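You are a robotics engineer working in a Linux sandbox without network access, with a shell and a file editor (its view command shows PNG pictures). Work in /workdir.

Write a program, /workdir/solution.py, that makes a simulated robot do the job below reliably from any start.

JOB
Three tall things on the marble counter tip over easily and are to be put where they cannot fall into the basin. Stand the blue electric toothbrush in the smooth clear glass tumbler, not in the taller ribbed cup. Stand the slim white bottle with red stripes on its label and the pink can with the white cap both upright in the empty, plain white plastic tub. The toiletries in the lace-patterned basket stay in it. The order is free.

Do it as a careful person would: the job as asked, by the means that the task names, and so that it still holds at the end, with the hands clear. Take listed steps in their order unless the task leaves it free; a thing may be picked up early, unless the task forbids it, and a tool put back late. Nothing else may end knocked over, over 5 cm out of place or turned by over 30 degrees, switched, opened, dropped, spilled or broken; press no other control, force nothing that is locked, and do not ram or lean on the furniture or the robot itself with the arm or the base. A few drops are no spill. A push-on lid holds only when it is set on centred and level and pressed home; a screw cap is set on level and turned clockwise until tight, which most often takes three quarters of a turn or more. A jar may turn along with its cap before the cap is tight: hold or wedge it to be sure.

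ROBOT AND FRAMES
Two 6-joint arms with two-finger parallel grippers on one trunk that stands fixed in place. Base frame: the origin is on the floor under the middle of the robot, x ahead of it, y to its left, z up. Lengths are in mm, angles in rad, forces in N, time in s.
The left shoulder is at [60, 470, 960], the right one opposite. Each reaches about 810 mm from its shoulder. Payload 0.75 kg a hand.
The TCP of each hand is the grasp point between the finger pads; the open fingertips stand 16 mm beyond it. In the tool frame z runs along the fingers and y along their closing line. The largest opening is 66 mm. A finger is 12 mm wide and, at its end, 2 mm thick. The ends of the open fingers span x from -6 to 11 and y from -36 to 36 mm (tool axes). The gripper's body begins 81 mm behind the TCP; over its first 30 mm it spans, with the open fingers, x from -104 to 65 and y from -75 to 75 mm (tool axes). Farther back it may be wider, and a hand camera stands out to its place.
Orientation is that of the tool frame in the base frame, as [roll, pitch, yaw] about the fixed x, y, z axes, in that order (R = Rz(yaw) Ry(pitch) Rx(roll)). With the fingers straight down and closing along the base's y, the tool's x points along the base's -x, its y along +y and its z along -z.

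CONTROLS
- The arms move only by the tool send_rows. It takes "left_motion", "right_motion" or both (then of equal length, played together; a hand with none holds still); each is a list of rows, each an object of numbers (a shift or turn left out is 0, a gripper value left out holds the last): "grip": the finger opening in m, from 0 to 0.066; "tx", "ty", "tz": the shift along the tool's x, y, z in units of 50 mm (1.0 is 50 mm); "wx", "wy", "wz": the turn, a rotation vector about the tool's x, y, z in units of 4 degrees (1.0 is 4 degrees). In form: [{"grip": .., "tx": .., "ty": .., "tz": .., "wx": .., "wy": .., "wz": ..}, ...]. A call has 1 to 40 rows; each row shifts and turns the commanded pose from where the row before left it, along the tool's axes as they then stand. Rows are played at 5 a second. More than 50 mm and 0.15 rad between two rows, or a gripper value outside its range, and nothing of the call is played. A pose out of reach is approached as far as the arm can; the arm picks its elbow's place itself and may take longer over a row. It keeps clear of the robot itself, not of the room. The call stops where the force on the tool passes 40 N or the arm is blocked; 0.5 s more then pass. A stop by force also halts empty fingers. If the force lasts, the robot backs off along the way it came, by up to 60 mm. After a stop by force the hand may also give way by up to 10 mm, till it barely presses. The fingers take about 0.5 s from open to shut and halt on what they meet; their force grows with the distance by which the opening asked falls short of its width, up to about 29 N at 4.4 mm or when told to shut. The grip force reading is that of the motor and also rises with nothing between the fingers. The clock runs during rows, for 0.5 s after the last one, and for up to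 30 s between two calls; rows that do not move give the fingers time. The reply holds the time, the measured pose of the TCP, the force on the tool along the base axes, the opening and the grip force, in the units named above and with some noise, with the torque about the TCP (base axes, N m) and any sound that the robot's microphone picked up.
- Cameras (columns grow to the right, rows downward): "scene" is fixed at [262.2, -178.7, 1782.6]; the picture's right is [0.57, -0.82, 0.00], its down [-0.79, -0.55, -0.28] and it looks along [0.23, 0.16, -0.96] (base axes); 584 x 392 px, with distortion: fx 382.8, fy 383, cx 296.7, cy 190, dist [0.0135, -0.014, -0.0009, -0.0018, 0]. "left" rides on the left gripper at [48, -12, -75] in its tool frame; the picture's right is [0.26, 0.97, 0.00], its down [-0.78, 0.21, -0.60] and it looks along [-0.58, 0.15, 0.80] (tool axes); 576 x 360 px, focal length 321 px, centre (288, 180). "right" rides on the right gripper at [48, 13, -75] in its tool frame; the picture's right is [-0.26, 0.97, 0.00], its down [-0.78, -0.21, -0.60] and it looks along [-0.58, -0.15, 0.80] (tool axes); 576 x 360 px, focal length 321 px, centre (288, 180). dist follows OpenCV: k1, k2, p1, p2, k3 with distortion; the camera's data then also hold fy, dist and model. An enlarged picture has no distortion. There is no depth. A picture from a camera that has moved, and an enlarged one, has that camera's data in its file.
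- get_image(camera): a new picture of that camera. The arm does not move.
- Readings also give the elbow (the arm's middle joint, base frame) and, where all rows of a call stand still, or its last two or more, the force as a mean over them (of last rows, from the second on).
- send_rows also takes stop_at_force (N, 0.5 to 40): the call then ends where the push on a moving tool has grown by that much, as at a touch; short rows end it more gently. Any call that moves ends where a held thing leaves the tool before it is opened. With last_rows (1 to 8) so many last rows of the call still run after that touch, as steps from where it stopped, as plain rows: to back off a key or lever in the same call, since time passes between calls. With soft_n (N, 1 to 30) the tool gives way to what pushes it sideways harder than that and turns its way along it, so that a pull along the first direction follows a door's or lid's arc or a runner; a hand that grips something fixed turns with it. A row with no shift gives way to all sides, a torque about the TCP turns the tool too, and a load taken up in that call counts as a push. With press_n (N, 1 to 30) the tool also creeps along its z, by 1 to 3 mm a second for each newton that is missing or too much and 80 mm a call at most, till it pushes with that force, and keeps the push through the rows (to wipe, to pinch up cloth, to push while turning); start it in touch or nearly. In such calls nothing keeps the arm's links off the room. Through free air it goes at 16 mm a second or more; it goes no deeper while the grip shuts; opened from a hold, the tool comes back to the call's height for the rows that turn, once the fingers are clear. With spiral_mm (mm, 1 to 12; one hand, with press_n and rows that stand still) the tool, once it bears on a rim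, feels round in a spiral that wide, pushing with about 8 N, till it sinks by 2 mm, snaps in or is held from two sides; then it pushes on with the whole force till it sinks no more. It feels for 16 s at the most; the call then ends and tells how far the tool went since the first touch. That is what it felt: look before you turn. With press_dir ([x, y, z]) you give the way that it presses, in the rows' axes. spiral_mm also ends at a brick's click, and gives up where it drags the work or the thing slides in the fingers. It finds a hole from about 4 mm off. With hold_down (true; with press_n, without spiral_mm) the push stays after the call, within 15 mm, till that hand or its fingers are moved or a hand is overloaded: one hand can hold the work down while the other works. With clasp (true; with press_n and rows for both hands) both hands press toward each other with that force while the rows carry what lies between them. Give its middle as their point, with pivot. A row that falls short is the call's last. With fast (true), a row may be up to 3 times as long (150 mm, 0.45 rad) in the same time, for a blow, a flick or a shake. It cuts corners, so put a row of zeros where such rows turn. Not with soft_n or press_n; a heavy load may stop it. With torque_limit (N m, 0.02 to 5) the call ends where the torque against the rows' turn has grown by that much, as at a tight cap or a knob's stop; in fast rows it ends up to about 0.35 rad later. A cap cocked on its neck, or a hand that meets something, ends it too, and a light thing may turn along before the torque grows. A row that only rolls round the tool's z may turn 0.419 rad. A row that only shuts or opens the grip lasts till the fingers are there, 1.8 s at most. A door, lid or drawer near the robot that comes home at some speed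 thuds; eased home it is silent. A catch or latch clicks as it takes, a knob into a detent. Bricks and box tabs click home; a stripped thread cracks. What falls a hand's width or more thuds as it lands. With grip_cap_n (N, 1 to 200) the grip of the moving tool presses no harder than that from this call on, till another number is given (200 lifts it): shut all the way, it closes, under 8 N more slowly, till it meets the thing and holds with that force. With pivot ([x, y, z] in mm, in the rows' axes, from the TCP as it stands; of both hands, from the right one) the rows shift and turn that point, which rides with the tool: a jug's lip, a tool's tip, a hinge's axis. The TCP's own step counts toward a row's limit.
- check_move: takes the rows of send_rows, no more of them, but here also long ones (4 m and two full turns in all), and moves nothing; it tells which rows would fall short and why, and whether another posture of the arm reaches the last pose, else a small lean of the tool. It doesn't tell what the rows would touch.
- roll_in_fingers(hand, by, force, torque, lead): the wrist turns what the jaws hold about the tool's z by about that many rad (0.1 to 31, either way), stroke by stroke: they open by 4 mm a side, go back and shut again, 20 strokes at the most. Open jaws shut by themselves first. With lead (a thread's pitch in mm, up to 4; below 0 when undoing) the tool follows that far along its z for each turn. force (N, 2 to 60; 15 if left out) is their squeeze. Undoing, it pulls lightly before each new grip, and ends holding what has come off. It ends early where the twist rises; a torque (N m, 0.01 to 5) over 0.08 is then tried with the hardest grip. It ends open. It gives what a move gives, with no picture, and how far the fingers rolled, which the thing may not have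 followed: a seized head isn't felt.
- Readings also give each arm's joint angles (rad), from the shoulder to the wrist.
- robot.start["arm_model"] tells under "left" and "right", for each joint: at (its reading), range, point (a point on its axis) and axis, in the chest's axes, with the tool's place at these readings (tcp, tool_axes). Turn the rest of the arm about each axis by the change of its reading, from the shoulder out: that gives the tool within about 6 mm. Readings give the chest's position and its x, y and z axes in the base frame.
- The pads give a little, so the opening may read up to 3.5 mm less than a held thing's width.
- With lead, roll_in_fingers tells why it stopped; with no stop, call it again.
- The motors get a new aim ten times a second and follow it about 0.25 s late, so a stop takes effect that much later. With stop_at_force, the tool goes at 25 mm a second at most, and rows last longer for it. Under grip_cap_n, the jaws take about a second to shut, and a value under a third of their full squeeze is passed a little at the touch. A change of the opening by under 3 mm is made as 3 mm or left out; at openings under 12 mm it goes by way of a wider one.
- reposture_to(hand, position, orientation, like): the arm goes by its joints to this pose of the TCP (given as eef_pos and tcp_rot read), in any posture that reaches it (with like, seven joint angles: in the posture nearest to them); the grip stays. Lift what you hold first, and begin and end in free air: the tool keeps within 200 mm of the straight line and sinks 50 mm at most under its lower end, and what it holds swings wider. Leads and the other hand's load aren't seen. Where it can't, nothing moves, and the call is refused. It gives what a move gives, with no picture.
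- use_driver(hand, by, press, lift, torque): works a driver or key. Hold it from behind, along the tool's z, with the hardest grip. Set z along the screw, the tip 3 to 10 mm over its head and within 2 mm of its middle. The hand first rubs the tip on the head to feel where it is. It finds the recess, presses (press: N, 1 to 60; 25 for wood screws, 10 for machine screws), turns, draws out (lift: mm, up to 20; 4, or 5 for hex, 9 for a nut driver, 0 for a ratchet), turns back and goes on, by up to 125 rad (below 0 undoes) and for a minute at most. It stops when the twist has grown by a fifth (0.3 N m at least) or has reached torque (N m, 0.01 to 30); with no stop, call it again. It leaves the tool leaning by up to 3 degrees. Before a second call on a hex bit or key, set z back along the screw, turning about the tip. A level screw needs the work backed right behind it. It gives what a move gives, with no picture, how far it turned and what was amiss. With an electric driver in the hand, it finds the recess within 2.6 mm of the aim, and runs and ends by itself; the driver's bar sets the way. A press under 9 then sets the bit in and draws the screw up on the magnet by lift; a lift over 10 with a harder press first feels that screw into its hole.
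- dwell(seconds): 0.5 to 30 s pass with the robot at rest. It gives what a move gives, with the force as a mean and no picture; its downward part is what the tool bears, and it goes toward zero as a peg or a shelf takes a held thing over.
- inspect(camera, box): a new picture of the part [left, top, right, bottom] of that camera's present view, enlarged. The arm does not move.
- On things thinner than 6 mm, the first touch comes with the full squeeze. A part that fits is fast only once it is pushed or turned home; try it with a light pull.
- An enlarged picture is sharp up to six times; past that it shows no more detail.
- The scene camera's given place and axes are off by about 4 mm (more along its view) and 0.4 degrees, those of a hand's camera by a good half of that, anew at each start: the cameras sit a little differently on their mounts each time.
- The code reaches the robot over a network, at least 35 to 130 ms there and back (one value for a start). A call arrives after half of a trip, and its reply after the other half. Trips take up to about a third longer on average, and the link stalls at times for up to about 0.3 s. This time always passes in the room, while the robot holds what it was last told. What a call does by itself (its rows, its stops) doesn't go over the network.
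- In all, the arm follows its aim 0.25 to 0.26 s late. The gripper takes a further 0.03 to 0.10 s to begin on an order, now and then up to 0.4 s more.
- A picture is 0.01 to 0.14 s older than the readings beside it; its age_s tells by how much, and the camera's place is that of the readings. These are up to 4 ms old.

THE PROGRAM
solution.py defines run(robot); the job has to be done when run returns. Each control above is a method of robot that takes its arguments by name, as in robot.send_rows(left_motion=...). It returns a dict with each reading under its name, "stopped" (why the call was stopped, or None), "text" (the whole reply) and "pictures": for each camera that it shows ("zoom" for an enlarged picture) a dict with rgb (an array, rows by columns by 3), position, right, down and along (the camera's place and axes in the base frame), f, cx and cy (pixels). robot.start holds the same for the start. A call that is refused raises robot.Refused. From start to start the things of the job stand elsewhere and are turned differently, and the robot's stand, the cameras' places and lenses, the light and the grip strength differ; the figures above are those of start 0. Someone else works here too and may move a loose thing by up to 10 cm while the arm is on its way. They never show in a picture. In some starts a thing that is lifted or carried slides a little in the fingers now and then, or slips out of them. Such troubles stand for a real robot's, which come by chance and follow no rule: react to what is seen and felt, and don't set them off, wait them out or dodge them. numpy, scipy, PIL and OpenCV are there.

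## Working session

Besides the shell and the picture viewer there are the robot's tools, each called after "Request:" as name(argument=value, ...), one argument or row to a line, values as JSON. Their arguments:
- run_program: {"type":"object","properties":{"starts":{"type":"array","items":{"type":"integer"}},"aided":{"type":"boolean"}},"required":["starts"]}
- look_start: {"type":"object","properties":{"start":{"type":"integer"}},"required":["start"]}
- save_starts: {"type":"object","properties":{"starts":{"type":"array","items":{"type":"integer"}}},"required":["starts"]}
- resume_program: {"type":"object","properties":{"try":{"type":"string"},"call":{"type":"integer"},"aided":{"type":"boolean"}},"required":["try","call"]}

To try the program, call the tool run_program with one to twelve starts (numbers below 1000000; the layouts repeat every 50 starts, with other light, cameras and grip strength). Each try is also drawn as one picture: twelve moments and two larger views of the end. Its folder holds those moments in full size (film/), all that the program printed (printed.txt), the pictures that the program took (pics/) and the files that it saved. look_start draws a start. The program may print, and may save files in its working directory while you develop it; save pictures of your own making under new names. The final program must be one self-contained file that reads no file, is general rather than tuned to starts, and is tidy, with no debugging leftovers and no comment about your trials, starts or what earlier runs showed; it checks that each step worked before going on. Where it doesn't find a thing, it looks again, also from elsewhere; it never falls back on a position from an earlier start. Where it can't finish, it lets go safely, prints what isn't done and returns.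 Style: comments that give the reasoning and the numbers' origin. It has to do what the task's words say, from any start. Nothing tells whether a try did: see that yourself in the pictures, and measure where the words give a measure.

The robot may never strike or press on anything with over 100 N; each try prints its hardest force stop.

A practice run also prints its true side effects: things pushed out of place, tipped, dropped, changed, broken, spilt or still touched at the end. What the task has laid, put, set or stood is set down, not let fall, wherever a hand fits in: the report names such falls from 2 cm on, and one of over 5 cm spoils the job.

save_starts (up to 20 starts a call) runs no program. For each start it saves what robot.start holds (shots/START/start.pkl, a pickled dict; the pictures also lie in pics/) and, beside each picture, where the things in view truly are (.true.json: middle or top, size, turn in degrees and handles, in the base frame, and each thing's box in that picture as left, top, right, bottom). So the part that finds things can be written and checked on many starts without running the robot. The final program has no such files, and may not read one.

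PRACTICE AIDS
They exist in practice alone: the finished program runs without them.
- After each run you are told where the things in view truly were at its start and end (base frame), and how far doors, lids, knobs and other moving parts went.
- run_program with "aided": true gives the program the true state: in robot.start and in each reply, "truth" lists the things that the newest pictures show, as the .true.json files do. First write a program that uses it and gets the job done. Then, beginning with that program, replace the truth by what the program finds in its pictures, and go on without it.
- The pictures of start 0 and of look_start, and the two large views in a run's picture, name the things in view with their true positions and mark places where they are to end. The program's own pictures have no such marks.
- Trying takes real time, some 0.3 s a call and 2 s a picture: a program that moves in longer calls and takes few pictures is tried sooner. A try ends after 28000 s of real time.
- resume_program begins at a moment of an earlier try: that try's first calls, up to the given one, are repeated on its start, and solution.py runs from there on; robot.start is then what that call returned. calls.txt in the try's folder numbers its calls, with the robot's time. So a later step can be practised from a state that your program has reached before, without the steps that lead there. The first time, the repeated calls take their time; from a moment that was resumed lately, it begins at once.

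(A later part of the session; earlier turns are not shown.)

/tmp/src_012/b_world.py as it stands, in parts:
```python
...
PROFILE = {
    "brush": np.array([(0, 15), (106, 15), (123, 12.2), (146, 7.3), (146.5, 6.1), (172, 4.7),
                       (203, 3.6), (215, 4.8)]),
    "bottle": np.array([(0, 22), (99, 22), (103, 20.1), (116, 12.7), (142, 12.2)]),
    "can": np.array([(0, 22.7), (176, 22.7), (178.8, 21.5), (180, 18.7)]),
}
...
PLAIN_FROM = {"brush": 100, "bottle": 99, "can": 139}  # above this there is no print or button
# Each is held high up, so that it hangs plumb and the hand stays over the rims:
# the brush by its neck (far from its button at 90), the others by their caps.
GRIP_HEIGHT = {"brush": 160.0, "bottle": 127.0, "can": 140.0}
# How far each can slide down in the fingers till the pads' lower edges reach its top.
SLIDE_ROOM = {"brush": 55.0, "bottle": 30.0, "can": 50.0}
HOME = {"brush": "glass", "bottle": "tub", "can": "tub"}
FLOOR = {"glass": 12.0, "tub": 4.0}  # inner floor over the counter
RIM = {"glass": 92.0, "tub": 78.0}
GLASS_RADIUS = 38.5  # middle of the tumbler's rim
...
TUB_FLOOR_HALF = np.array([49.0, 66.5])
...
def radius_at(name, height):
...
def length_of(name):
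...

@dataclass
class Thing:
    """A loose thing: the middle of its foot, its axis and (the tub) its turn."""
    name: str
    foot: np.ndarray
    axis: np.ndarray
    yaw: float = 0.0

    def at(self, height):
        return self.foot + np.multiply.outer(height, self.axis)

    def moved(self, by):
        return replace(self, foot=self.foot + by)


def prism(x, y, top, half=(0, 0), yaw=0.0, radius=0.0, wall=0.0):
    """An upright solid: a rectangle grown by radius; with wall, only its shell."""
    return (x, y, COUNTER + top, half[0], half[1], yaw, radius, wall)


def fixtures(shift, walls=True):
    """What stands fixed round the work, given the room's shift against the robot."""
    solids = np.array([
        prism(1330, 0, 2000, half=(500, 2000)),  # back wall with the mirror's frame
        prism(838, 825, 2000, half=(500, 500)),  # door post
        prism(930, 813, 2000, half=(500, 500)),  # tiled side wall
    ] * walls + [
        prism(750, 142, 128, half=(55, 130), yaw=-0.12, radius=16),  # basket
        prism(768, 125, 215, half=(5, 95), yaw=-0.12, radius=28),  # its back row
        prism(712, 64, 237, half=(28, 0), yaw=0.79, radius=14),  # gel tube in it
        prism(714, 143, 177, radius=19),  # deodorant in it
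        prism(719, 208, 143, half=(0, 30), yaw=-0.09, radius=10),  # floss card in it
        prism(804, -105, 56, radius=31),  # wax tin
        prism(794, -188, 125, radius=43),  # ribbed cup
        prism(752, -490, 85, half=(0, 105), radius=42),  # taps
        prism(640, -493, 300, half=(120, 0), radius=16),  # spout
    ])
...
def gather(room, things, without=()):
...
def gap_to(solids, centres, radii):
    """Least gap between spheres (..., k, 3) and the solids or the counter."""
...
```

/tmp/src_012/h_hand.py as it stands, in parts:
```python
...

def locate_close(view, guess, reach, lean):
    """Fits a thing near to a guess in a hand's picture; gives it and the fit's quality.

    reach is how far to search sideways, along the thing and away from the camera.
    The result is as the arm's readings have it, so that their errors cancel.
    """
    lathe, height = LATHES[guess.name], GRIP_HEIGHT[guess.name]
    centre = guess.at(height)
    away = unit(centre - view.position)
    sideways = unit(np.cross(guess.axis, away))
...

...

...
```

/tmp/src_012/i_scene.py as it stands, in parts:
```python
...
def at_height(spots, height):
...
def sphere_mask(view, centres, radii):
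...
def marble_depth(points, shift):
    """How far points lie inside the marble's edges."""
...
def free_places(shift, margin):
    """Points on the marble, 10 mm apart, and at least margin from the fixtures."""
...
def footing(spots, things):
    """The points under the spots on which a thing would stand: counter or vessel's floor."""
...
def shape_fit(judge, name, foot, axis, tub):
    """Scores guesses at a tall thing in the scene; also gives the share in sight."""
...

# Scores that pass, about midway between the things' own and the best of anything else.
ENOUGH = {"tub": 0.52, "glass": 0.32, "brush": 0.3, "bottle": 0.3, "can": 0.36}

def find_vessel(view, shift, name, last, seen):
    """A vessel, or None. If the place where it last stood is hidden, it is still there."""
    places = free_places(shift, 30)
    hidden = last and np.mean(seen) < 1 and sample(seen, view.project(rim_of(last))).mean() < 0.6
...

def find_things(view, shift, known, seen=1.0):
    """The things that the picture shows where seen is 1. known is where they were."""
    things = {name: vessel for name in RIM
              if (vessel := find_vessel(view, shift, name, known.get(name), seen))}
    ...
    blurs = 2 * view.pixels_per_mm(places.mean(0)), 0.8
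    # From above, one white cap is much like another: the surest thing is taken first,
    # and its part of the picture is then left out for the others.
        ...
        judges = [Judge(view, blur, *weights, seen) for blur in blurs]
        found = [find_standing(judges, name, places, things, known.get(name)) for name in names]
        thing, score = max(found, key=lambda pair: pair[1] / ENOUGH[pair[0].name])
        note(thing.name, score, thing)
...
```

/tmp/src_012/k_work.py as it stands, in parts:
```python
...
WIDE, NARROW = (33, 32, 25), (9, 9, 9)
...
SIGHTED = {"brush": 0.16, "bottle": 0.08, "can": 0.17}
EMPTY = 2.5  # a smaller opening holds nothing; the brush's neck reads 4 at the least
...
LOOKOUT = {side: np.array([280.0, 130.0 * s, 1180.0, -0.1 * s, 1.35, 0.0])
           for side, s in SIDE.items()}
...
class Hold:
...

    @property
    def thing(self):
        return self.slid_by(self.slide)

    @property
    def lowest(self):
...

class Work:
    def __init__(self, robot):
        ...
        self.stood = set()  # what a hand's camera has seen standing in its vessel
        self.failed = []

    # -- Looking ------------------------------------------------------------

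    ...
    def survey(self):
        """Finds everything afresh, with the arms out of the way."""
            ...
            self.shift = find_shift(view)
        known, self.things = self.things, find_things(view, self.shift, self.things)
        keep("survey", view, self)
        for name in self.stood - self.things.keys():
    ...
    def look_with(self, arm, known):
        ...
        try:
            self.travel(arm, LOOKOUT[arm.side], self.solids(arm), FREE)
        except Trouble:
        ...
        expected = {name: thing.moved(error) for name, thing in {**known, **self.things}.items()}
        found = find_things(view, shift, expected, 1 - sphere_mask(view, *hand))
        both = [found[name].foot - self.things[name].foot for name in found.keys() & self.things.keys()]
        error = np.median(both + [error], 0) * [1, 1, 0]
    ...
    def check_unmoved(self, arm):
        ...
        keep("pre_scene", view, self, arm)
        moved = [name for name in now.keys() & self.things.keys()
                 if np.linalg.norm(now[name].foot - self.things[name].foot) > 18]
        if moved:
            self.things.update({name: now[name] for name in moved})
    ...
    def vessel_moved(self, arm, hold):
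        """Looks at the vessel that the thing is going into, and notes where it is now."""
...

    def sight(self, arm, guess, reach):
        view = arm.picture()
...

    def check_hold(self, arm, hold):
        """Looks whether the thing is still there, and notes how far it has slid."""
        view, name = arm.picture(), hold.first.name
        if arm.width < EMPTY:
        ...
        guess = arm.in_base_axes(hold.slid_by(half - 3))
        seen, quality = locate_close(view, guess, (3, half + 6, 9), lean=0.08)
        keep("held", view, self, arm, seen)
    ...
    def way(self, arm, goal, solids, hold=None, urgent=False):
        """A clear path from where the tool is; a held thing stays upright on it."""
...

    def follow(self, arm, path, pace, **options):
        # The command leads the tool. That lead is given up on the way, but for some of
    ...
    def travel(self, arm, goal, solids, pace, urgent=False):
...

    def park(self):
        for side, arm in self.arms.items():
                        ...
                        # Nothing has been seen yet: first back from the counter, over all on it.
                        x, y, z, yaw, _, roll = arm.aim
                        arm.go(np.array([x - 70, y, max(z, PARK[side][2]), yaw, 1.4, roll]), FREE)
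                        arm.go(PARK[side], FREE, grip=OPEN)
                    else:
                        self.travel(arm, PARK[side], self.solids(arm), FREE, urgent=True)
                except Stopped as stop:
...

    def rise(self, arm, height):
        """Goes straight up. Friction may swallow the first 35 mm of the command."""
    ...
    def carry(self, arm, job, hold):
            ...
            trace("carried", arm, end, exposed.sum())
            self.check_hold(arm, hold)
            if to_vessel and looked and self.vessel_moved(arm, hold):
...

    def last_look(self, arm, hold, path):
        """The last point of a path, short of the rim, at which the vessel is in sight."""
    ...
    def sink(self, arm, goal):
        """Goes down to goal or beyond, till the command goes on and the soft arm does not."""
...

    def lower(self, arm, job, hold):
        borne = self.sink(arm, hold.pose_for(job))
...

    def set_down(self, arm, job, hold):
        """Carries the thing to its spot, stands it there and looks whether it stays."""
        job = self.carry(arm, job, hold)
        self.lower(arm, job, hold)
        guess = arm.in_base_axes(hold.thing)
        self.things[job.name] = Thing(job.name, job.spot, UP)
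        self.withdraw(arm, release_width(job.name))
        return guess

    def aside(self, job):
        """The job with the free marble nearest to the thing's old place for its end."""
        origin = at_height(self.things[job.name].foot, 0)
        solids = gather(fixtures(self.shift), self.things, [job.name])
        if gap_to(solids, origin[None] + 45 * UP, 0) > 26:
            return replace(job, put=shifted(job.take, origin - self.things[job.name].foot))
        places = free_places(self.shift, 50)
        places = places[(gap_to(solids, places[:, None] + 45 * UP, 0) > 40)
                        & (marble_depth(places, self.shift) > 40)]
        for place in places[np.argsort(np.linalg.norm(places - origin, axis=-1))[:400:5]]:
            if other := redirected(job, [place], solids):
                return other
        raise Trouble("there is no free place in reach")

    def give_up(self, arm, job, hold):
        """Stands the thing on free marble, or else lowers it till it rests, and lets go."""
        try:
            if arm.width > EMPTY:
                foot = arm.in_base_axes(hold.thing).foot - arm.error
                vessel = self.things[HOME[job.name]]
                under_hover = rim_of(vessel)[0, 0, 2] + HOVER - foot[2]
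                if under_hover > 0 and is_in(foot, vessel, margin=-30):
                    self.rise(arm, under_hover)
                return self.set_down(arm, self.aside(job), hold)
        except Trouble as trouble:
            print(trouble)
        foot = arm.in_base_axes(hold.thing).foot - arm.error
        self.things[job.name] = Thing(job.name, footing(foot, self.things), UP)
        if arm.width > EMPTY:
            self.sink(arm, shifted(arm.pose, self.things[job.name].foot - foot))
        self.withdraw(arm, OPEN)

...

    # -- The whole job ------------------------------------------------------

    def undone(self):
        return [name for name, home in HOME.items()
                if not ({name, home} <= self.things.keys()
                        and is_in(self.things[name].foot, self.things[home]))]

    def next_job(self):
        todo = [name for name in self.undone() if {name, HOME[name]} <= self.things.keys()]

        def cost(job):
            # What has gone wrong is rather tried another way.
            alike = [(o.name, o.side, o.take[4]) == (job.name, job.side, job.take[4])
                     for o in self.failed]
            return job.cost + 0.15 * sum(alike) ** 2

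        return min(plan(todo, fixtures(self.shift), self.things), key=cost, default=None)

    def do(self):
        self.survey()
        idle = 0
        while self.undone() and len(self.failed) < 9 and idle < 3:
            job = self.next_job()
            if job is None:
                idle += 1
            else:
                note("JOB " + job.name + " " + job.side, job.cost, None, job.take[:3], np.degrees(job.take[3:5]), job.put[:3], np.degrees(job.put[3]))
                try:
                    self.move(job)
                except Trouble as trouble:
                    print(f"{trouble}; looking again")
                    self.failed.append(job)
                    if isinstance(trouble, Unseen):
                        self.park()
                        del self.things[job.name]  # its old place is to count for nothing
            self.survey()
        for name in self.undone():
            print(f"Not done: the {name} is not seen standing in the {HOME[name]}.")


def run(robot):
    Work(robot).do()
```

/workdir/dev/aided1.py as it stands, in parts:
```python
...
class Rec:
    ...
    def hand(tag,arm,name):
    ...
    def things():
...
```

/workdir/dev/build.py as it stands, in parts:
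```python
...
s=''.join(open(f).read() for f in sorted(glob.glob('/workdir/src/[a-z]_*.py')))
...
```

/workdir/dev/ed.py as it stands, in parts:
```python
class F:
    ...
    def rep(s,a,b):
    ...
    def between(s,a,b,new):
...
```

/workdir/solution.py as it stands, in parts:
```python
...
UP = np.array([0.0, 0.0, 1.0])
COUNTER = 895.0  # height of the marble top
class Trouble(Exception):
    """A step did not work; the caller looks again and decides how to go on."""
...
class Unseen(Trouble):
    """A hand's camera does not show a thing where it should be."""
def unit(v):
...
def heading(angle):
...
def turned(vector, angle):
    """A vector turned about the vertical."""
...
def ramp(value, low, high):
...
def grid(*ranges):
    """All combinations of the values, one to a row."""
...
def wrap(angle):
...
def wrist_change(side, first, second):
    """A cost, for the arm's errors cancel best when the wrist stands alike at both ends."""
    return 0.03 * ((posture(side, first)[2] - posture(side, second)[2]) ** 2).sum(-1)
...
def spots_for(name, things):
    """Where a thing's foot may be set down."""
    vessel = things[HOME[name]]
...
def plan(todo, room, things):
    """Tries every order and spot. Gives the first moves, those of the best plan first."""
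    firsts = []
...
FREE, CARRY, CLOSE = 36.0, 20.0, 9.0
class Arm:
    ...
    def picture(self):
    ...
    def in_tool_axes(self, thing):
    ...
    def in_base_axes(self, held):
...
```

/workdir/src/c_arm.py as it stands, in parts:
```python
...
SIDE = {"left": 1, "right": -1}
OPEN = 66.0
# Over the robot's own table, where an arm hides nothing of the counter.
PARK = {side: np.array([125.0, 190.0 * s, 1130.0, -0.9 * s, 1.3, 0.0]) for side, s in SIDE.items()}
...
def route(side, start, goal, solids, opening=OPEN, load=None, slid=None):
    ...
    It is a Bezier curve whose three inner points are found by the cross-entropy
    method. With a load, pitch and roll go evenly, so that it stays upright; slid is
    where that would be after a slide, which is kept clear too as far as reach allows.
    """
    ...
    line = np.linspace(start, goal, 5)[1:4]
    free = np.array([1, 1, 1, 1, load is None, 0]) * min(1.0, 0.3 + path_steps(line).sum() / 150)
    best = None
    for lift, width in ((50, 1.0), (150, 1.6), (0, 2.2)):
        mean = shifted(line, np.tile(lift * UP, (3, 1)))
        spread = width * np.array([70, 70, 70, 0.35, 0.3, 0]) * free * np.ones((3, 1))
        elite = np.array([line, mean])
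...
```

```bash
cd /workdir/dev; cat > ../src/d_plan.py <<'EOF'
# ---------------------------------------------------------------------------
# Choosing the order, the arm and the hand's bearing. No thing is in reach from
# straight above, so each is taken on a slant and set down at that same slant.
# ---------------------------------------------------------------------------

STAND_OFF = 75.0  # from here the hand comes straight in; the tips are then clear of the can
HOVER = 22.0  # a carried foot waits this high over a rim
LIFT = 25.0  # a thing rises straight by this much before it is carried off
TOO_TIGHT = 4.0  # a cost at which the hand would surely brush something
SLANTS = np.radians(np.arange(-60, 61, 6))  # of the fingers, from square toward a thing's foot
BEARINGS = np.radians(np.arange(-90, 121, 7.5))  # round a standing thing, from ahead to inward
BANKS = np.radians(np.arange(-48, 49, 8))  # round a fallen thing, from straight above


@dataclass
class Job:
    """One thing's move: the arm, its grip, and its poses at the take and the set-down."""
    side: str
    grip: Grip
    take: np.ndarray
    put: np.ndarray
    goal: Thing
    cost: float

    @property
    def name(self):
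        return self.goal.name


def square_to(axis, pose):
    """The way that the fingers point, but for its part along an axis."""
    z = axes_of(pose)[..., 2]
    return unit(z - (z @ axis)[..., None] * axis)


def way_in(pose, axis):
    """Direction of the last approach. At half the slant, the camera sees the thing well."""
    return unit(axes_of(pose)[..., 2] + square_to(axis, pose))


def backed_off(pose, axis, distance):
    return shifted(pose, -distance * way_in(pose, axis))


def poses_at(side, thing, grip, slants):
    """The hand's poses for a grip on a thing, for every slant and way round it."""
    fall = np.arctan2(thing.axis[1], thing.axis[0])
    rounds = -SIDE[side] * BEARINGS if thing.upright else fall + BANKS
    slant, yaw = np.meshgrid(slants, rounds, indexing="ij")
    poses = np.dstack([grip.height * UP + grip.depth * heading(yaw), yaw, slant, 0 * yaw])
    if thing.upright:
        return shifted(poses, thing.foot)
    # The poses tip over with the thing.
    tip = Rotation.from_rotvec(np.arccos(thing.axis[2]) * heading(fall + np.pi / 2)).as_matrix()
    poses = pose_of(thing.foot + poses[..., :3] @ tip.T, tip @ axes_of(poses), PARK[side])
    # The yaw counts the way round that the wrist's last joint takes to get there.
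    _, wrist, angles, _ = posture(side, poses)
    out = wrist - SHOULDER[side]
    rough = np.arctan2(out[..., 1], out[..., 0]) - angles[..., 2]
    poses[..., 3] = rough + wrap(poses[..., 3] - rough)
    return poses


def pose_costs(side, poses, thing, solids, opening, rise=None):
    """Cost, for each pose, of coming in to a thing and rising from it."""
    above = raised(side, poses, LIFT) if rise is None else shifted(poses, rise * UP)
    stages = np.stack([backed_off(poses, thing.axis, STAND_OFF * k / 3) for k in range(4)]
                      + [(poses + above) / 2, above], -2)
    reachable = posture(side, stages)[3].min(-1) > 0
    if not thing.upright:
        stages = shifted(stages, 8 * UP)  # a fingertip may well graze the marble
    cost = np.full(reachable.shape, np.inf)
    if reachable.any():
        danger = risk(*clearance(side, stages[reachable], solids, opening))
        cost[reachable] = danger.max(-1) + danger.mean(-1)
    return cost


def in_vessel(goal):
    return goal.upright and goal.foot[2] > COUNTER + 1


def rise_over(goal):
    """How far over its goal a thing has to come in: more in a vessel than on the counter."""
    return COUNTER + RIM[HOME[goal.name]] + HOVER - goal.foot[2] if in_vessel(goal) else LIFT


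def put_costs(side, goal, grip, slants, solids):
    puts = poses_at(side, goal, grip, slants)
    return puts, pose_costs(side, puts, goal, solids, grip.release, rise_over(goal))


def wrist_change(side, first, second):
    """A cost, for the arm's errors cancel best when the wrist stands alike at both ends."""
    return 0.03 * ((posture(side, first)[2] - posture(side, second)[2]) ** 2).sum(-1)


def by_cost(jobs):
    return sorted(jobs, key=lambda job: job.cost)


def redirected(job, spots, solids):
    """The job with the best of other spots to stand on, or None if none is in reach."""
    options = []
    for spot in spots:
        goal = Thing(job.name, spot, UP)
        (puts,), (costs,) = put_costs(job.side, goal, job.grip, job.put[4], solids)
        costs += wrist_change(job.side, job.take, puts)
        options.append(replace(job, put=puts[costs.argmin()], goal=goal, cost=costs.min()))
    return next((option for option in by_cost(options) if option.cost < TOO_TIGHT), None)


def jobs_for(thing, goal, grip, solids):
    """The best way, for each arm and slant, to bring a thing to a goal; cheapest first."""
    slants = SLANTS
    if thing.upright:
        # Steeper than 30 degrees, the fingers would touch the brush's head.
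        slants = SLANTS[(SLANTS > 0) & (SLANTS < (0.55 if thing.name == "brush" else np.inf))]
    jobs = []
    for side in SIDE:
        takes = poses_at(side, thing, grip, slants)
        take_cost = pose_costs(side, takes, thing, solids, grip.opening)
        rows = take_cost.min(-1) < TOO_TIGHT
        if not rows.any():
            continue
        takes, take_cost = takes[rows], take_cost[rows]
        puts, put_cost = put_costs(side, goal, grip, slants[rows], solids)
        total = take_cost[:, :, None] + put_cost[:, None]
        total += wrist_change(side, takes[:, :, None], puts[:, None])
        total += 0.1 * (slants[rows, None, None] - 0.7) ** 2  # the camera sees most at 40 degrees
        for k, table in enumerate(total):
            i, j = np.unravel_index(table.argmin(), table.shape)
            if table[i, j] < TOO_TIGHT:
                jobs.append(Job(side, grip, takes[k, i], puts[k, j], goal, table[i, j]))
    return by_cost(jobs)


def in_tub_axes(tub, point):
    offset = point - tub.foot
    return np.stack([offset @ heading(tub.yaw), offset @ heading(tub.yaw + np.pi / 2)], -1)


def is_in(foot, vessel, margin=5):
    if vessel.name == "glass":
        return np.linalg.norm((foot - vessel.foot)[..., :2], axis=-1) < GLASS_RADIUS - margin
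    return (np.abs(in_tub_axes(vessel, foot)) < TUB_FLOOR_HALF - margin).all(-1)


def spots_for(name, things):
    """Where a thing's foot may be set down."""
    vessel = things[HOME[name]]
    floor = vessel.foot + FLOOR[vessel.name] * UP
    if vessel.name == "glass":
        return [floor]
    axes = np.array([heading(vessel.yaw), heading(vessel.yaw + np.pi / 2)])
    mate = things.get("can" if name == "bottle" else "bottle")
    if mate is None or not is_in(mate.foot, vessel):
        # Toward a corner, 12 mm from two walls, which leaves the second one the most room.
        return [floor + (TUB_FLOOR_HALF - 35) * (i, j) @ axes for i in (1, -1) for j in (1, -1)]
    places = grid(range(-26, 27), range(-44, 45))
    to_wall = (TUB_FLOOR_HALF - np.abs(places)).min(-1) - 23
    to_mate = np.linalg.norm(places - in_tub_axes(vessel, mate.foot), axis=-1) - 45
    # The slanted wall guides a foot, while a touch may topple the mate: it gets 7 mm more.
    return [floor + places[np.minimum(to_wall, to_mate - 7).argmax()] @ axes]


def plan(todo, room, things):
    """Tries every order and spot. Gives the first moves, those of the best plan first."""
    firsts = []
    for name in todo:
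        rest = [other for other in todo if other != name]
        solids = gather(room, things, without=[name])
        for spot in spots_for(name, things):
            goal = Thing(name, spot, UP)
            jobs = jobs_for(things[name], goal, GRIP[name], solids)
            later = 0.0
            if jobs and rest:
                after = plan(rest, room, {**things, name: goal})
                later = after[0].cost if after else 50.0
            firsts += [replace(job, cost=job.cost + later) for job in jobs[:4]]
    return by_cost(firsts)


def spare_spots(near, shift, solids):
    """Places on free marble, 35 mm apart or more, the nearest to a point first."""
    places = free_places(shift, 50)
    places = places[(gap_to(solids, places[:, None] + 45 * UP, 0) > 44)
                    & (marble_depth(places, shift) > 45)]
    return best_apart(places, -np.linalg.norm(places - near, axis=-1), 35, 30)


def rescues(thing, shift, solids):
    """Moves that stand a fallen thing on free marble, or lay it the right way round for that."""
    def moves(goal, later=0.0):
        # Held far from its middle, it may droop in the fingers.
        return [replace(job, cost=job.cost + later + ((grip.height - BALANCE[name]) / 60) ** 2)
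                for grip in FALLEN_GRIPS[name] for job in jobs_for(thing, goal, grip, solids)[:2]]

    name, jobs, laid = thing.name, [], []
    for spot in spare_spots(thing.at(BALANCE[name]), shift, solids):
        stood = Thing(name, spot, UP)
        jobs += moves(stood)
        # To stand it, the fingers have to slant toward its foot, which is out of reach
        # if its top points away from the robot.
        for axis in heading(np.radians(np.arange(90, 271, 30))):
            goal = Thing(name, spot + radius_at(name, 0) * UP - BALANCE[name] * axis, axis)
            points = goal.at(np.linspace(0, length_of(name), 8))
            if gap_to(solids, points + 20 * UP, 0) > 32 and marble_depth(points, shift).min() > 45:
                laid += [(goal, job.cost)
                         for job in jobs_for(goal, stood, FALLEN_GRIPS[name][0], solids)[:1]]
    for goal, later in sorted(laid, key=lambda pair: pair[1])[::3]:
        jobs += moves(goal, later + 0.5)
    return by_cost(jobs)


EOF
cat > e4.py <<'EOF'
from ed import F
with F('b_world.py') as f:
    f.between('# Each is held high up','# How far each can slide','''BALANCE = {"brush": 70.0, "bottle": 58.0, "can": 88.0}  # middle of the outline's volume
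''')
    f.rep('''@dataclass
class Thing:''','''@dataclass
class Grip:
    """Where a thing is held, and how wide the fingers open before and after."""
    height: float  # over its foot
    depth: float  # of the TCP beyond its axis
    opening: float
    release: float


OPEN = 66.0
# A standing thing is held high up, so that it hangs plumb and the hand stays over the rims:
# the brush by its neck (far from its button at 90, and well within the pads), the others by
# their caps. Beside the can, the fingers leave the bottle with no more room than they need.
GRIP = {"brush": Grip(160, 3, OPEN, OPEN), "bottle": Grip(127, 0, OPEN, 57),
        "can": Grip(140, 0, OPEN, OPEN)}
# A fallen one is held where there is room, at best at its middle. For the marble's sake,
# the fingers stay 7 mm short and open by 9 mm a side.
FALLEN_GRIPS = {name: [Grip(h, -7, *[2 * radius_at(name, h) + 18] * 2) for h in heights]
                for name, heights in (("brush", (55, 128)), ("bottle", (60, 35, 85)),
                                      ("can", (90, 60, 115, 145)))}


@dataclass
class Thing:''')
    f.rep('''    def at(self, height):''','''    @property
    def upright(self):
        return self.axis[2] > 0.98

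    def at(self, height):''')
with F('c_arm.py') as f:
    f.rep("OPEN = 66.0\n","")
    f.rep('''With a load, pitch and roll go evenly, so that it stays upright; slid is
    where that would be after a slide, which is kept clear too as far as reach allows.''','''A load that is to end as it began does not tilt on the way; slid is where
    it would be after a slide, which is kept clear too as far as reach allows.''')
    f.rep('''    free = np.array([1, 1, 1, 1, load is None, 0]) * min(1.0, 0.3 + path_steps(line).sum() / 150)
''','''    turning = max(abs(goal[4] - start[4]), abs(goal[5]), abs(start[5])) > 0.3
    free = np.array([1, 1, 1, 1, turning or load is None, turning])
    free = free * min(1.0, 0.3 + path_steps(line).sum() / 150)
''')
    f.rep("[70, 70, 70, 0.35, 0.3, 0]","[70, 70, 70, 0.35, 0.3, 0.2]")
with F('h_hand.py') as f:
    f.rep("def locate_close(view, guess, reach, lean):","def locate_close(view, guess, height, reach, lean):")
    f.rep("    reach is how far to search sideways, along the thing and away from the camera.\n","    reach is how far to search sideways, along the thing and away from the camera,\n    and lean how far to tilt it about the point at that height.\n")
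    f.rep("    lathe, height = LATHES[guess.name], GRIP_HEIGHT[guess.name]\n    centre = guess.at(height)\n","    lathe, centre = LATHES[guess.name], guess.at(height)\n")
with F('i_scene.py') as f:
    f.rep('''# Scores that pass''','''def find_fallen(judges, name, places, things):
    """The likeliest pose of a thing that lies on the marble or leans, and its score."""
    half = length_of(name) / 2

    def place(g):
        """From the place of its middle, the bearing of its top and how steeply that rises."""
        rise = np.clip(g[:, 3:], 0, 1.15)
        axis = heading(g[:, 2]) * np.cos(rise) + UP * np.sin(rise)
        foot = at_height(g, 0) - half * axis * [1, 1, 0] + radius_at(name, 0) * np.cos(rise) * UP
        return foot, axis

    def scorer(judge):
        # From one side, lying and leaning look much alike; leaning needs more proof.
        return lambda g: (shape_fit(judge, name, *place(g), things.get("tub"))[0]
                          - 0.08 * ramp(g[:, 3], 0, 0.25) + 0.1 * np.minimum(g[:, 3], 0))

    rough, fine = map(scorer, judges)
    turns = grid(np.radians(np.arange(0, 360, 10)), [0, 0.75])
    guesses = np.hstack([np.repeat(places[:, :2], len(turns), 0), np.tile(turns, (len(places), 1))])
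    guesses = best_apart(guesses, in_parts(rough, guesses), [15, 15, 0.3, 0.3], 24)
    guesses, _ = climb(rough, guesses, [4, 4, 0.07, 0.1], 5)
    guesses, scores = climb(fine, guesses[:10], [2, 2, 0.03, 0.06], 10)
    foot, axis = place(guesses[:1])
    return Thing(name, foot[0], axis[0]), scores[0] - FALLEN_DOUBT


# Scores that pass''')
    f.rep('''

def find_vessel(''','''FALLEN_DOUBT = 0.15  # with two more numbers to choose, chance fits score that much higher


def find_vessel(''')
    f.rep('''def find_things(view, shift, known, seen=1.0):
    """The things that the picture shows where seen is 1. known is where they were."""
''','''def find_things(view, shift, known, seen=1.0, upset=()):
    """The things that the picture shows where seen is 1.

    known is where they were, and upset names those that may have fallen over.
    """
''')
    f.rep('''        thing, score = max(found,''','''        found += [find_fallen(judges, name, places, things) for name in names if name in upset]
        note("found", 0, *[x for pair in found for x in pair])
        thing, score = max(found,''')
    f.rep("known.get(name)) for name in names]","standing.get(name)) for name in names]")
    f.rep('''    # From above, one white''','''    standing = {name: thing for name, thing in known.items() if thing.upright}
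    # From above, one white''')
with F('k_work.py') as f:
    f.between('@dataclass\nclass Hold','class Work','''@dataclass
class Hold:
    """A thing in the fingers: how it was taken, and how far it has slid down since."""
    first: Thing  # in tool axes
    taken: np.ndarray  # the hand's pose, as read
    slide: float = 0.0

    def slid_by(self, slide):
        return self.first.moved(-slide * self.first.axis)

    @property
    def thing(self):
        return self.slid_by(self.slide)

    @property
    def lowest(self):
        """Spheres round the thing if it slid on as far as it can."""
        return load_spheres(self.slid_by(SLIDE_ROOM[self.first.name]))

    def pose_for(self, job):
        """The pose, as the arm reads it, at which the thing is at the job's goal."""
        error = (self.taken - job.take) * [1, 1, 1, 0, 1, 1]
        # The arm's share of the error turns with the hand, the scene camera's does not.
        error[:3] = turned(error[:3], 0.7 * (job.put[3] - job.take[3]))
        return shifted(job.put + error, self.slide * job.goal.axis)


def squared(pose, axis):
    """The nearest pose whose fingers close square to an axis."""
    _, y, z = axes_of(pose).T
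    y = unit(y - (y @ axis) * axis)
    x = unit(np.cross(y, z))
    return pose_of(pose[:3], np.column_stack([x, y, np.cross(x, y)]), pose)


''')
    f.rep('''        known, self.things = self.things, find_things(view, self.shift, self.things)
''','''        known, upset = self.things, {job.name for job in self.failed} - self.stood
        self.things = find_things(view, self.shift, known, upset=upset)
        if missing := PROFILE.keys() - self.things.keys() - upset:
            self.things = find_things(view, self.shift, known, upset=upset | missing)
''')
    f.rep('''        found = find_things(view, shift, expected, 1 - sphere_mask(view, *hand))
''','''        found = find_things(view, shift, expected, 1 - sphere_mask(view, *hand),
                            upset=PROFILE.keys() - self.things.keys())
''')
    f.rep('''        moved = [name for name in now.keys() & self.things.keys()
                 if np.linalg.norm(now[name].foot - self.things[name].foot) > 18]
''','''        moved = [name for name, old in self.things.items() if name in now and old.upright
                 and np.linalg.norm(now[name].foot - old.foot) > 18]
''')
    f.between('    def sight(','    def check_hold','''    def sight(self, arm, job, guess, reach):
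        view = arm.picture()
        seen, quality = locate_close(view, guess, job.grip.height, reach, lean=0.12)
        note("sight", quality, seen, seen.at(job.grip.height) - guess.at(job.grip.height))
        keep("sight", view, self, arm, seen)
        if quality < SIGHTED[job.name]:
            raise Unseen(f"the {job.name} is not before the fingers")
        return seen

    def first_sight(self, arm, job):
        """A hand that is higher than it reads sees too little; it then tries lower down."""
        thing = self.things[job.name]
        try:
            return self.sight(arm, job, thing, WIDE)
        except Unseen:
            lower = shifted(arm.pose, -25 * thing.axis)
            if clearance(arm.side, lower, self.solids(arm))[0] < 0:
                raise
        for _ in range(2):
            arm.step_to(lower)
        return self.sight(arm, job, thing, WIDE)

''')
    f.rep("def check_hold(self, arm, hold):","def check_hold(self, arm, job, hold):")
    f.rep("view, name = arm.picture(), hold.first.name","view, name = arm.picture(), job.name")
    f.rep("locate_close(view, guess, (3, half + 6, 9), lean=0.08)","locate_close(view, guess, job.grip.height, (3, half + 6, 9), lean=0.08)")
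    f.s=f.s.replace("self.check_hold(arm, hold)","self.check_hold(arm, job, hold)")
    f.between('    def follow(','    def park','''    def travel(self, arm, goal, urgent=False, opening=OPEN):
        """Moves the empty hand. The command's lead over the tool is given up on the way."""
        path = self.way(arm, goal, self.solids(arm), urgent=urgent)
        arm.follow(path + np.linspace(arm.aim - path[0], 0, len(path)), FREE, grip=opening)

''')
    f.rep("self.travel(arm, LOOKOUT[arm.side], self.solids(arm), FREE)","self.travel(arm, LOOKOUT[arm.side])")
    f.rep("self.travel(arm, PARK[side], self.solids(arm), FREE, urgent=True)","self.travel(arm, PARK[side], urgent=True)")
    f.rep("x, y, z, yaw, _, roll = arm.aim","x, y, z, yaw, _, bank = arm.aim")
    f.rep("1.4, roll]","1.4, bank]")
    f.between('    def rise(','    def last_look','''    def despite_friction(self, arm, move, *arguments):
        """Makes a move. Near full stretch, friction alone may pass for a push and stop it."""
        try:
            move(*arguments)
        except Stopped as stop:
            self.stops += 1
            if self.stops > 3 or arm.width < EMPTY:
                raise
            print(stop)

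    def rise(self, arm, height):
        """Goes straight up. Friction may swallow the first 35 mm of the command."""
        goal = raised(arm.side, arm.pose, height + 5)
        for _ in range(6):
            self.despite_friction(arm, arm.step_to, goal)
            trace("rise", arm)
            if arm.pose[2] > goal[2] - 10:
                return
        raise Trouble("the arm does not rise")

    def withdraw(self, arm, thing, width):
        """Opens, and draws the fingers back from a thing the way they came in."""
        arm.grip(width, rows=4)
        trace("open", arm)
        # A little upward, since friction lets the hand sag as it draws in.
        arm.shift(8 * UP - STAND_OFF * way_in(arm.pose, thing.axis))
        trace("back", arm)

    # -- Taking and setting down --------------------------------------------

    def approach(self, arm, job):
        """Brings the open fingers round a thing, steered by the hand's camera."""
        thing, seen = self.things[job.name], self.first_sight(arm, job)
        for count in range(9):
            arm.error = seen.at(job.grip.height) - thing.at(job.grip.height)
            goal = squared(shifted(job.take, arm.error), seen.axis)
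            miss, (_, closing, _) = (goal - arm.pose)[:3], axes_of(arm.pose).T
            trace("approach", arm, goal - arm.pose)
            ahead, aside, along = np.abs([square_to(seen.axis, goal), closing, seen.axis] @ miss)
            askew = abs(closing @ seen.axis)
            # Friction may not let the hand come to rest any nearer: in time, less will do.
            if max(ahead / 4, aside / 3, along / 5, askew / 0.03) < (1 if count < 6 else 2):
                return seen
            # At 42 mm the tips are still clear of the can; at 16 they are beside its middle.
            distance = 42 if ahead > 52 or (ahead > 28 and aside > 5) else 16 if ahead > 28 else 0
            arm.step_to(backed_off(goal, thing.axis, distance))
            seen = self.sight(arm, job, seen, NARROW)
        raise Trouble("the hand does not get to its place")

    def take(self, arm, job):
        thing, height = self.things[job.name], job.grip.height
        self.travel(arm, backed_off(job.take, thing.axis, STAND_OFF), opening=job.grip.opening)
        self.check_unmoved(arm)
        try:
            held = arm.in_tool_axes(self.approach(arm, job))
            # Closing centres the thing between the pads and sets it square to them.
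            axis, point = unit(held.axis * [1, 0, 1]), held.at(height)
            hold = Hold(Thing(job.name, point * [1, 0, 1] - height * axis, axis),
                        shifted(arm.pose, point[1] * axes_of(arm.pose)[:, 1]))
            arm.grip(0, rows=8)
            trace("shut", arm)
            width = 2 * radius_at(job.name, height)
            if not max(width - 8, EMPTY) < arm.width < width + 9:
                raise Trouble(f"the fingers did not close on the {job.name}")
        except Trouble:
            self.withdraw(arm, thing, job.grip.opening)
            raise
        return hold

    def carry(self, arm, job, hold):
        """Brings the thing over its goal; gives the job, which a moved vessel changes."""
        to_vessel, looked = in_vessel(job.goal), False
        for _ in range(20):
            hover = shifted(hold.pose_for(job), rise_over(job.goal) * UP)
            # Over a vessel it must be high enough to move sideways; else any height will do.
            if np.linalg.norm((hover - arm.pose) * [2, 2, to_vessel, HAND, HAND, HAND]) < 30:
                return job
            solids = self.solids(arm, [job.name])
            path = self.way(arm, hover, solids, hold)
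            # It goes in legs of 180 mm, with a look at the hold after each; of 25 mm
            # where a slide would make the foot catch something.
            exposed = load_gap(path, hold.lowest, solids)[1:] < 3
            level = np.linalg.norm(np.diff(path[:, :2], axis=0), axis=-1)
            end = np.searchsorted(np.cumsum(np.maximum(path_steps(path) / 180, exposed * level / 25)), 1)
            if to_vessel and not looked and (look := self.last_look(arm, hold, path)) <= end:
                end, looked = look, True
            if end:
                # The command keeps its lead over the tool, which friction still asks for.
                self.despite_friction(arm, arm.follow, path[:end + 1] + arm.aim - path[0], CARRY)
                trace("carried", arm, end, exposed.sum(), path[min(end, len(path) - 1)] - arm.pose)
                self.check_hold(arm, job, hold)
            if to_vessel and looked and self.vessel_moved(arm, hold):
                solids = gather(fixtures(self.shift), self.things, [job.name])
                job, looked = redirected(job, spots_for(job.name, self.things), solids), False
                if job is None:
                    raise Trouble("the vessel has moved out of this hand's reach")
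        raise Trouble("the hand does not get to its place")

''')
    f.between('    def lower(','    # -- The whole job','''    def set_down(self, arm, job, hold):
        """Carries the thing to its goal and leaves it there; gives it as the arm has it."""
        job = self.carry(arm, job, hold)
        borne = self.sink(arm, hold.pose_for(job))
        if abs(arm.pose[2] - hold.pose_for(job)[2]) > 15:
            self.check_hold(arm, job, hold)  # a slide may account for it
        # The arm's error in height changes by up to 17 mm from place to place.
        if not borne or abs(arm.pose[2] - hold.pose_for(job)[2]) > 28:
            raise Trouble(f"the {job.name} does not come to rest at its place")
        left = arm.in_base_axes(hold.thing)
        self.things[job.name] = job.goal
        self.withdraw(arm, job.goal, job.grip.release)
        return left

    def aside(self, job):
        """The job with the free marble nearest to the thing's old place for its end."""
        thing = self.things[job.name]
        solids = gather(fixtures(self.shift), self.things, [job.name])
        if gap_to(solids, thing.at([45]), 0) > 26:
            return replace(job, put=job.take, goal=thing)
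        for spot in spare_spots(thing.foot, self.shift, solids):
            if other := redirected(job, [spot], solids):
                return other
        raise Trouble("there is no free place in reach")

    def give_up(self, arm, job, hold):
        """Stands the thing on free marble, or else lowers it till it rests, and lets go."""
        try:
            if arm.width > EMPTY and self.things[job.name].upright:
                foot = arm.in_base_axes(hold.thing).foot - arm.error
                vessel = self.things[HOME[job.name]]
                under_hover = COUNTER + RIM[vessel.name] + HOVER - foot[2]
                if under_hover > 0 and is_in(foot, vessel, margin=-30):
                    self.rise(arm, under_hover)
                self.set_down(arm, self.aside(job), hold)
                return
        except Trouble as trouble:
            print(trouble)
        held = arm.in_base_axes(hold.thing).moved(-arm.error)
        self.things[job.name] = Thing(job.name, footing(held.foot, self.things), UP)
        if arm.width > EMPTY:
            self.sink(arm, shifted(arm.pose, self.things[job.name].foot - held.foot))
        self.withdraw(arm, held, job.grip.release)

    def move(self, job):
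        arm, self.stops = self.arms[job.side], 0
        self.stood.discard(job.name)
        hold = self.take(arm, job)
        try:
            self.rise(arm, LIFT)
            self.check_hold(arm, job, hold)
            # So near the counter, a new grip costs little; a second slide could lose it.
            tries = sum(other.name == job.name for other in self.failed)
            if hold.slide > 8 and in_vessel(job.goal) and tries < 2:
                raise Trouble(f"the {job.name} slid in the fingers")
            left = self.set_down(arm, job, hold)
        except Trouble as trouble:
            note("TROUBLE " + str(trouble), 0, None)
            self.give_up(arm, job, hold)
            raise
        seen = self.sight(arm, job, left, (20, 12, 20))
        self.things[job.name] = self.things[job.name].moved((seen.foot - left.foot) * [1, 1, 0])
        if in_vessel(job.goal):
            self.stood.add(job.name)

''')
    f.rep('''        self.failed = []
''','''        self.failed = []
        self.stops = 0  # by force, in the present move
''')
    f.between('    def undone','def run(','''    def undone(self):
        return [name for name, home in HOME.items()
                if not ({name, home} <= self.things.keys() and self.things[name].upright
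                        and is_in(self.things[name].foot, self.things[home]))]

    def next_job(self):
        def cost(job):
            # What has gone wrong is rather tried another way.
            alike = [(o.name, o.side, o.take[4]) == (job.name, job.side, job.take[4])
                     for o in self.failed]
            return job.cost + 0.15 * sum(alike) ** 2

        room = fixtures(self.shift)
        todo = [name for name in self.undone() if {name, HOME[name]} <= self.things.keys()]
        jobs = plan([name for name in todo if self.things[name].upright], room, self.things)
        for name in todo:
            if not self.things[name].upright:
                # A fallen thing may roll away: it goes first, unless it is hemmed in.
                options = rescues(self.things[name], self.shift, gather(room, self.things, [name]))
                jobs += [replace(job, cost=job.cost - 3) for job in options]
        return min(jobs, key=cost, default=None)

    def do(self):
        self.survey()
        idle = 0
        for _ in range(18):  # three moves, and five times as many for mishaps
            if not self.undone() or idle > 2:
                break
            job = self.next_job()
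            idle = 0 if job else idle + 1
            try:
                if job:
                    note("JOB " + job.name + " " + job.side, job.cost, None, job.take, job.put, job.grip.height, job.goal)
                    self.move(job)
            except Trouble as trouble:
                print(f"{trouble}; looking again")
                self.failed.append(job)
                if isinstance(trouble, Unseen):
                    self.park()
                    del self.things[job.name]  # its old place is to count for nothing
            self.survey()
        for name in self.undone():
            print(f"Not done: the {name} is not seen standing in the {HOME[name]}.")


''')
EOF
python e4.py && python build.py dev && grep -n "GRIP_HEIGHT\|job.spot\|release_width" ../solution.py
```

```text
1853 lines
```

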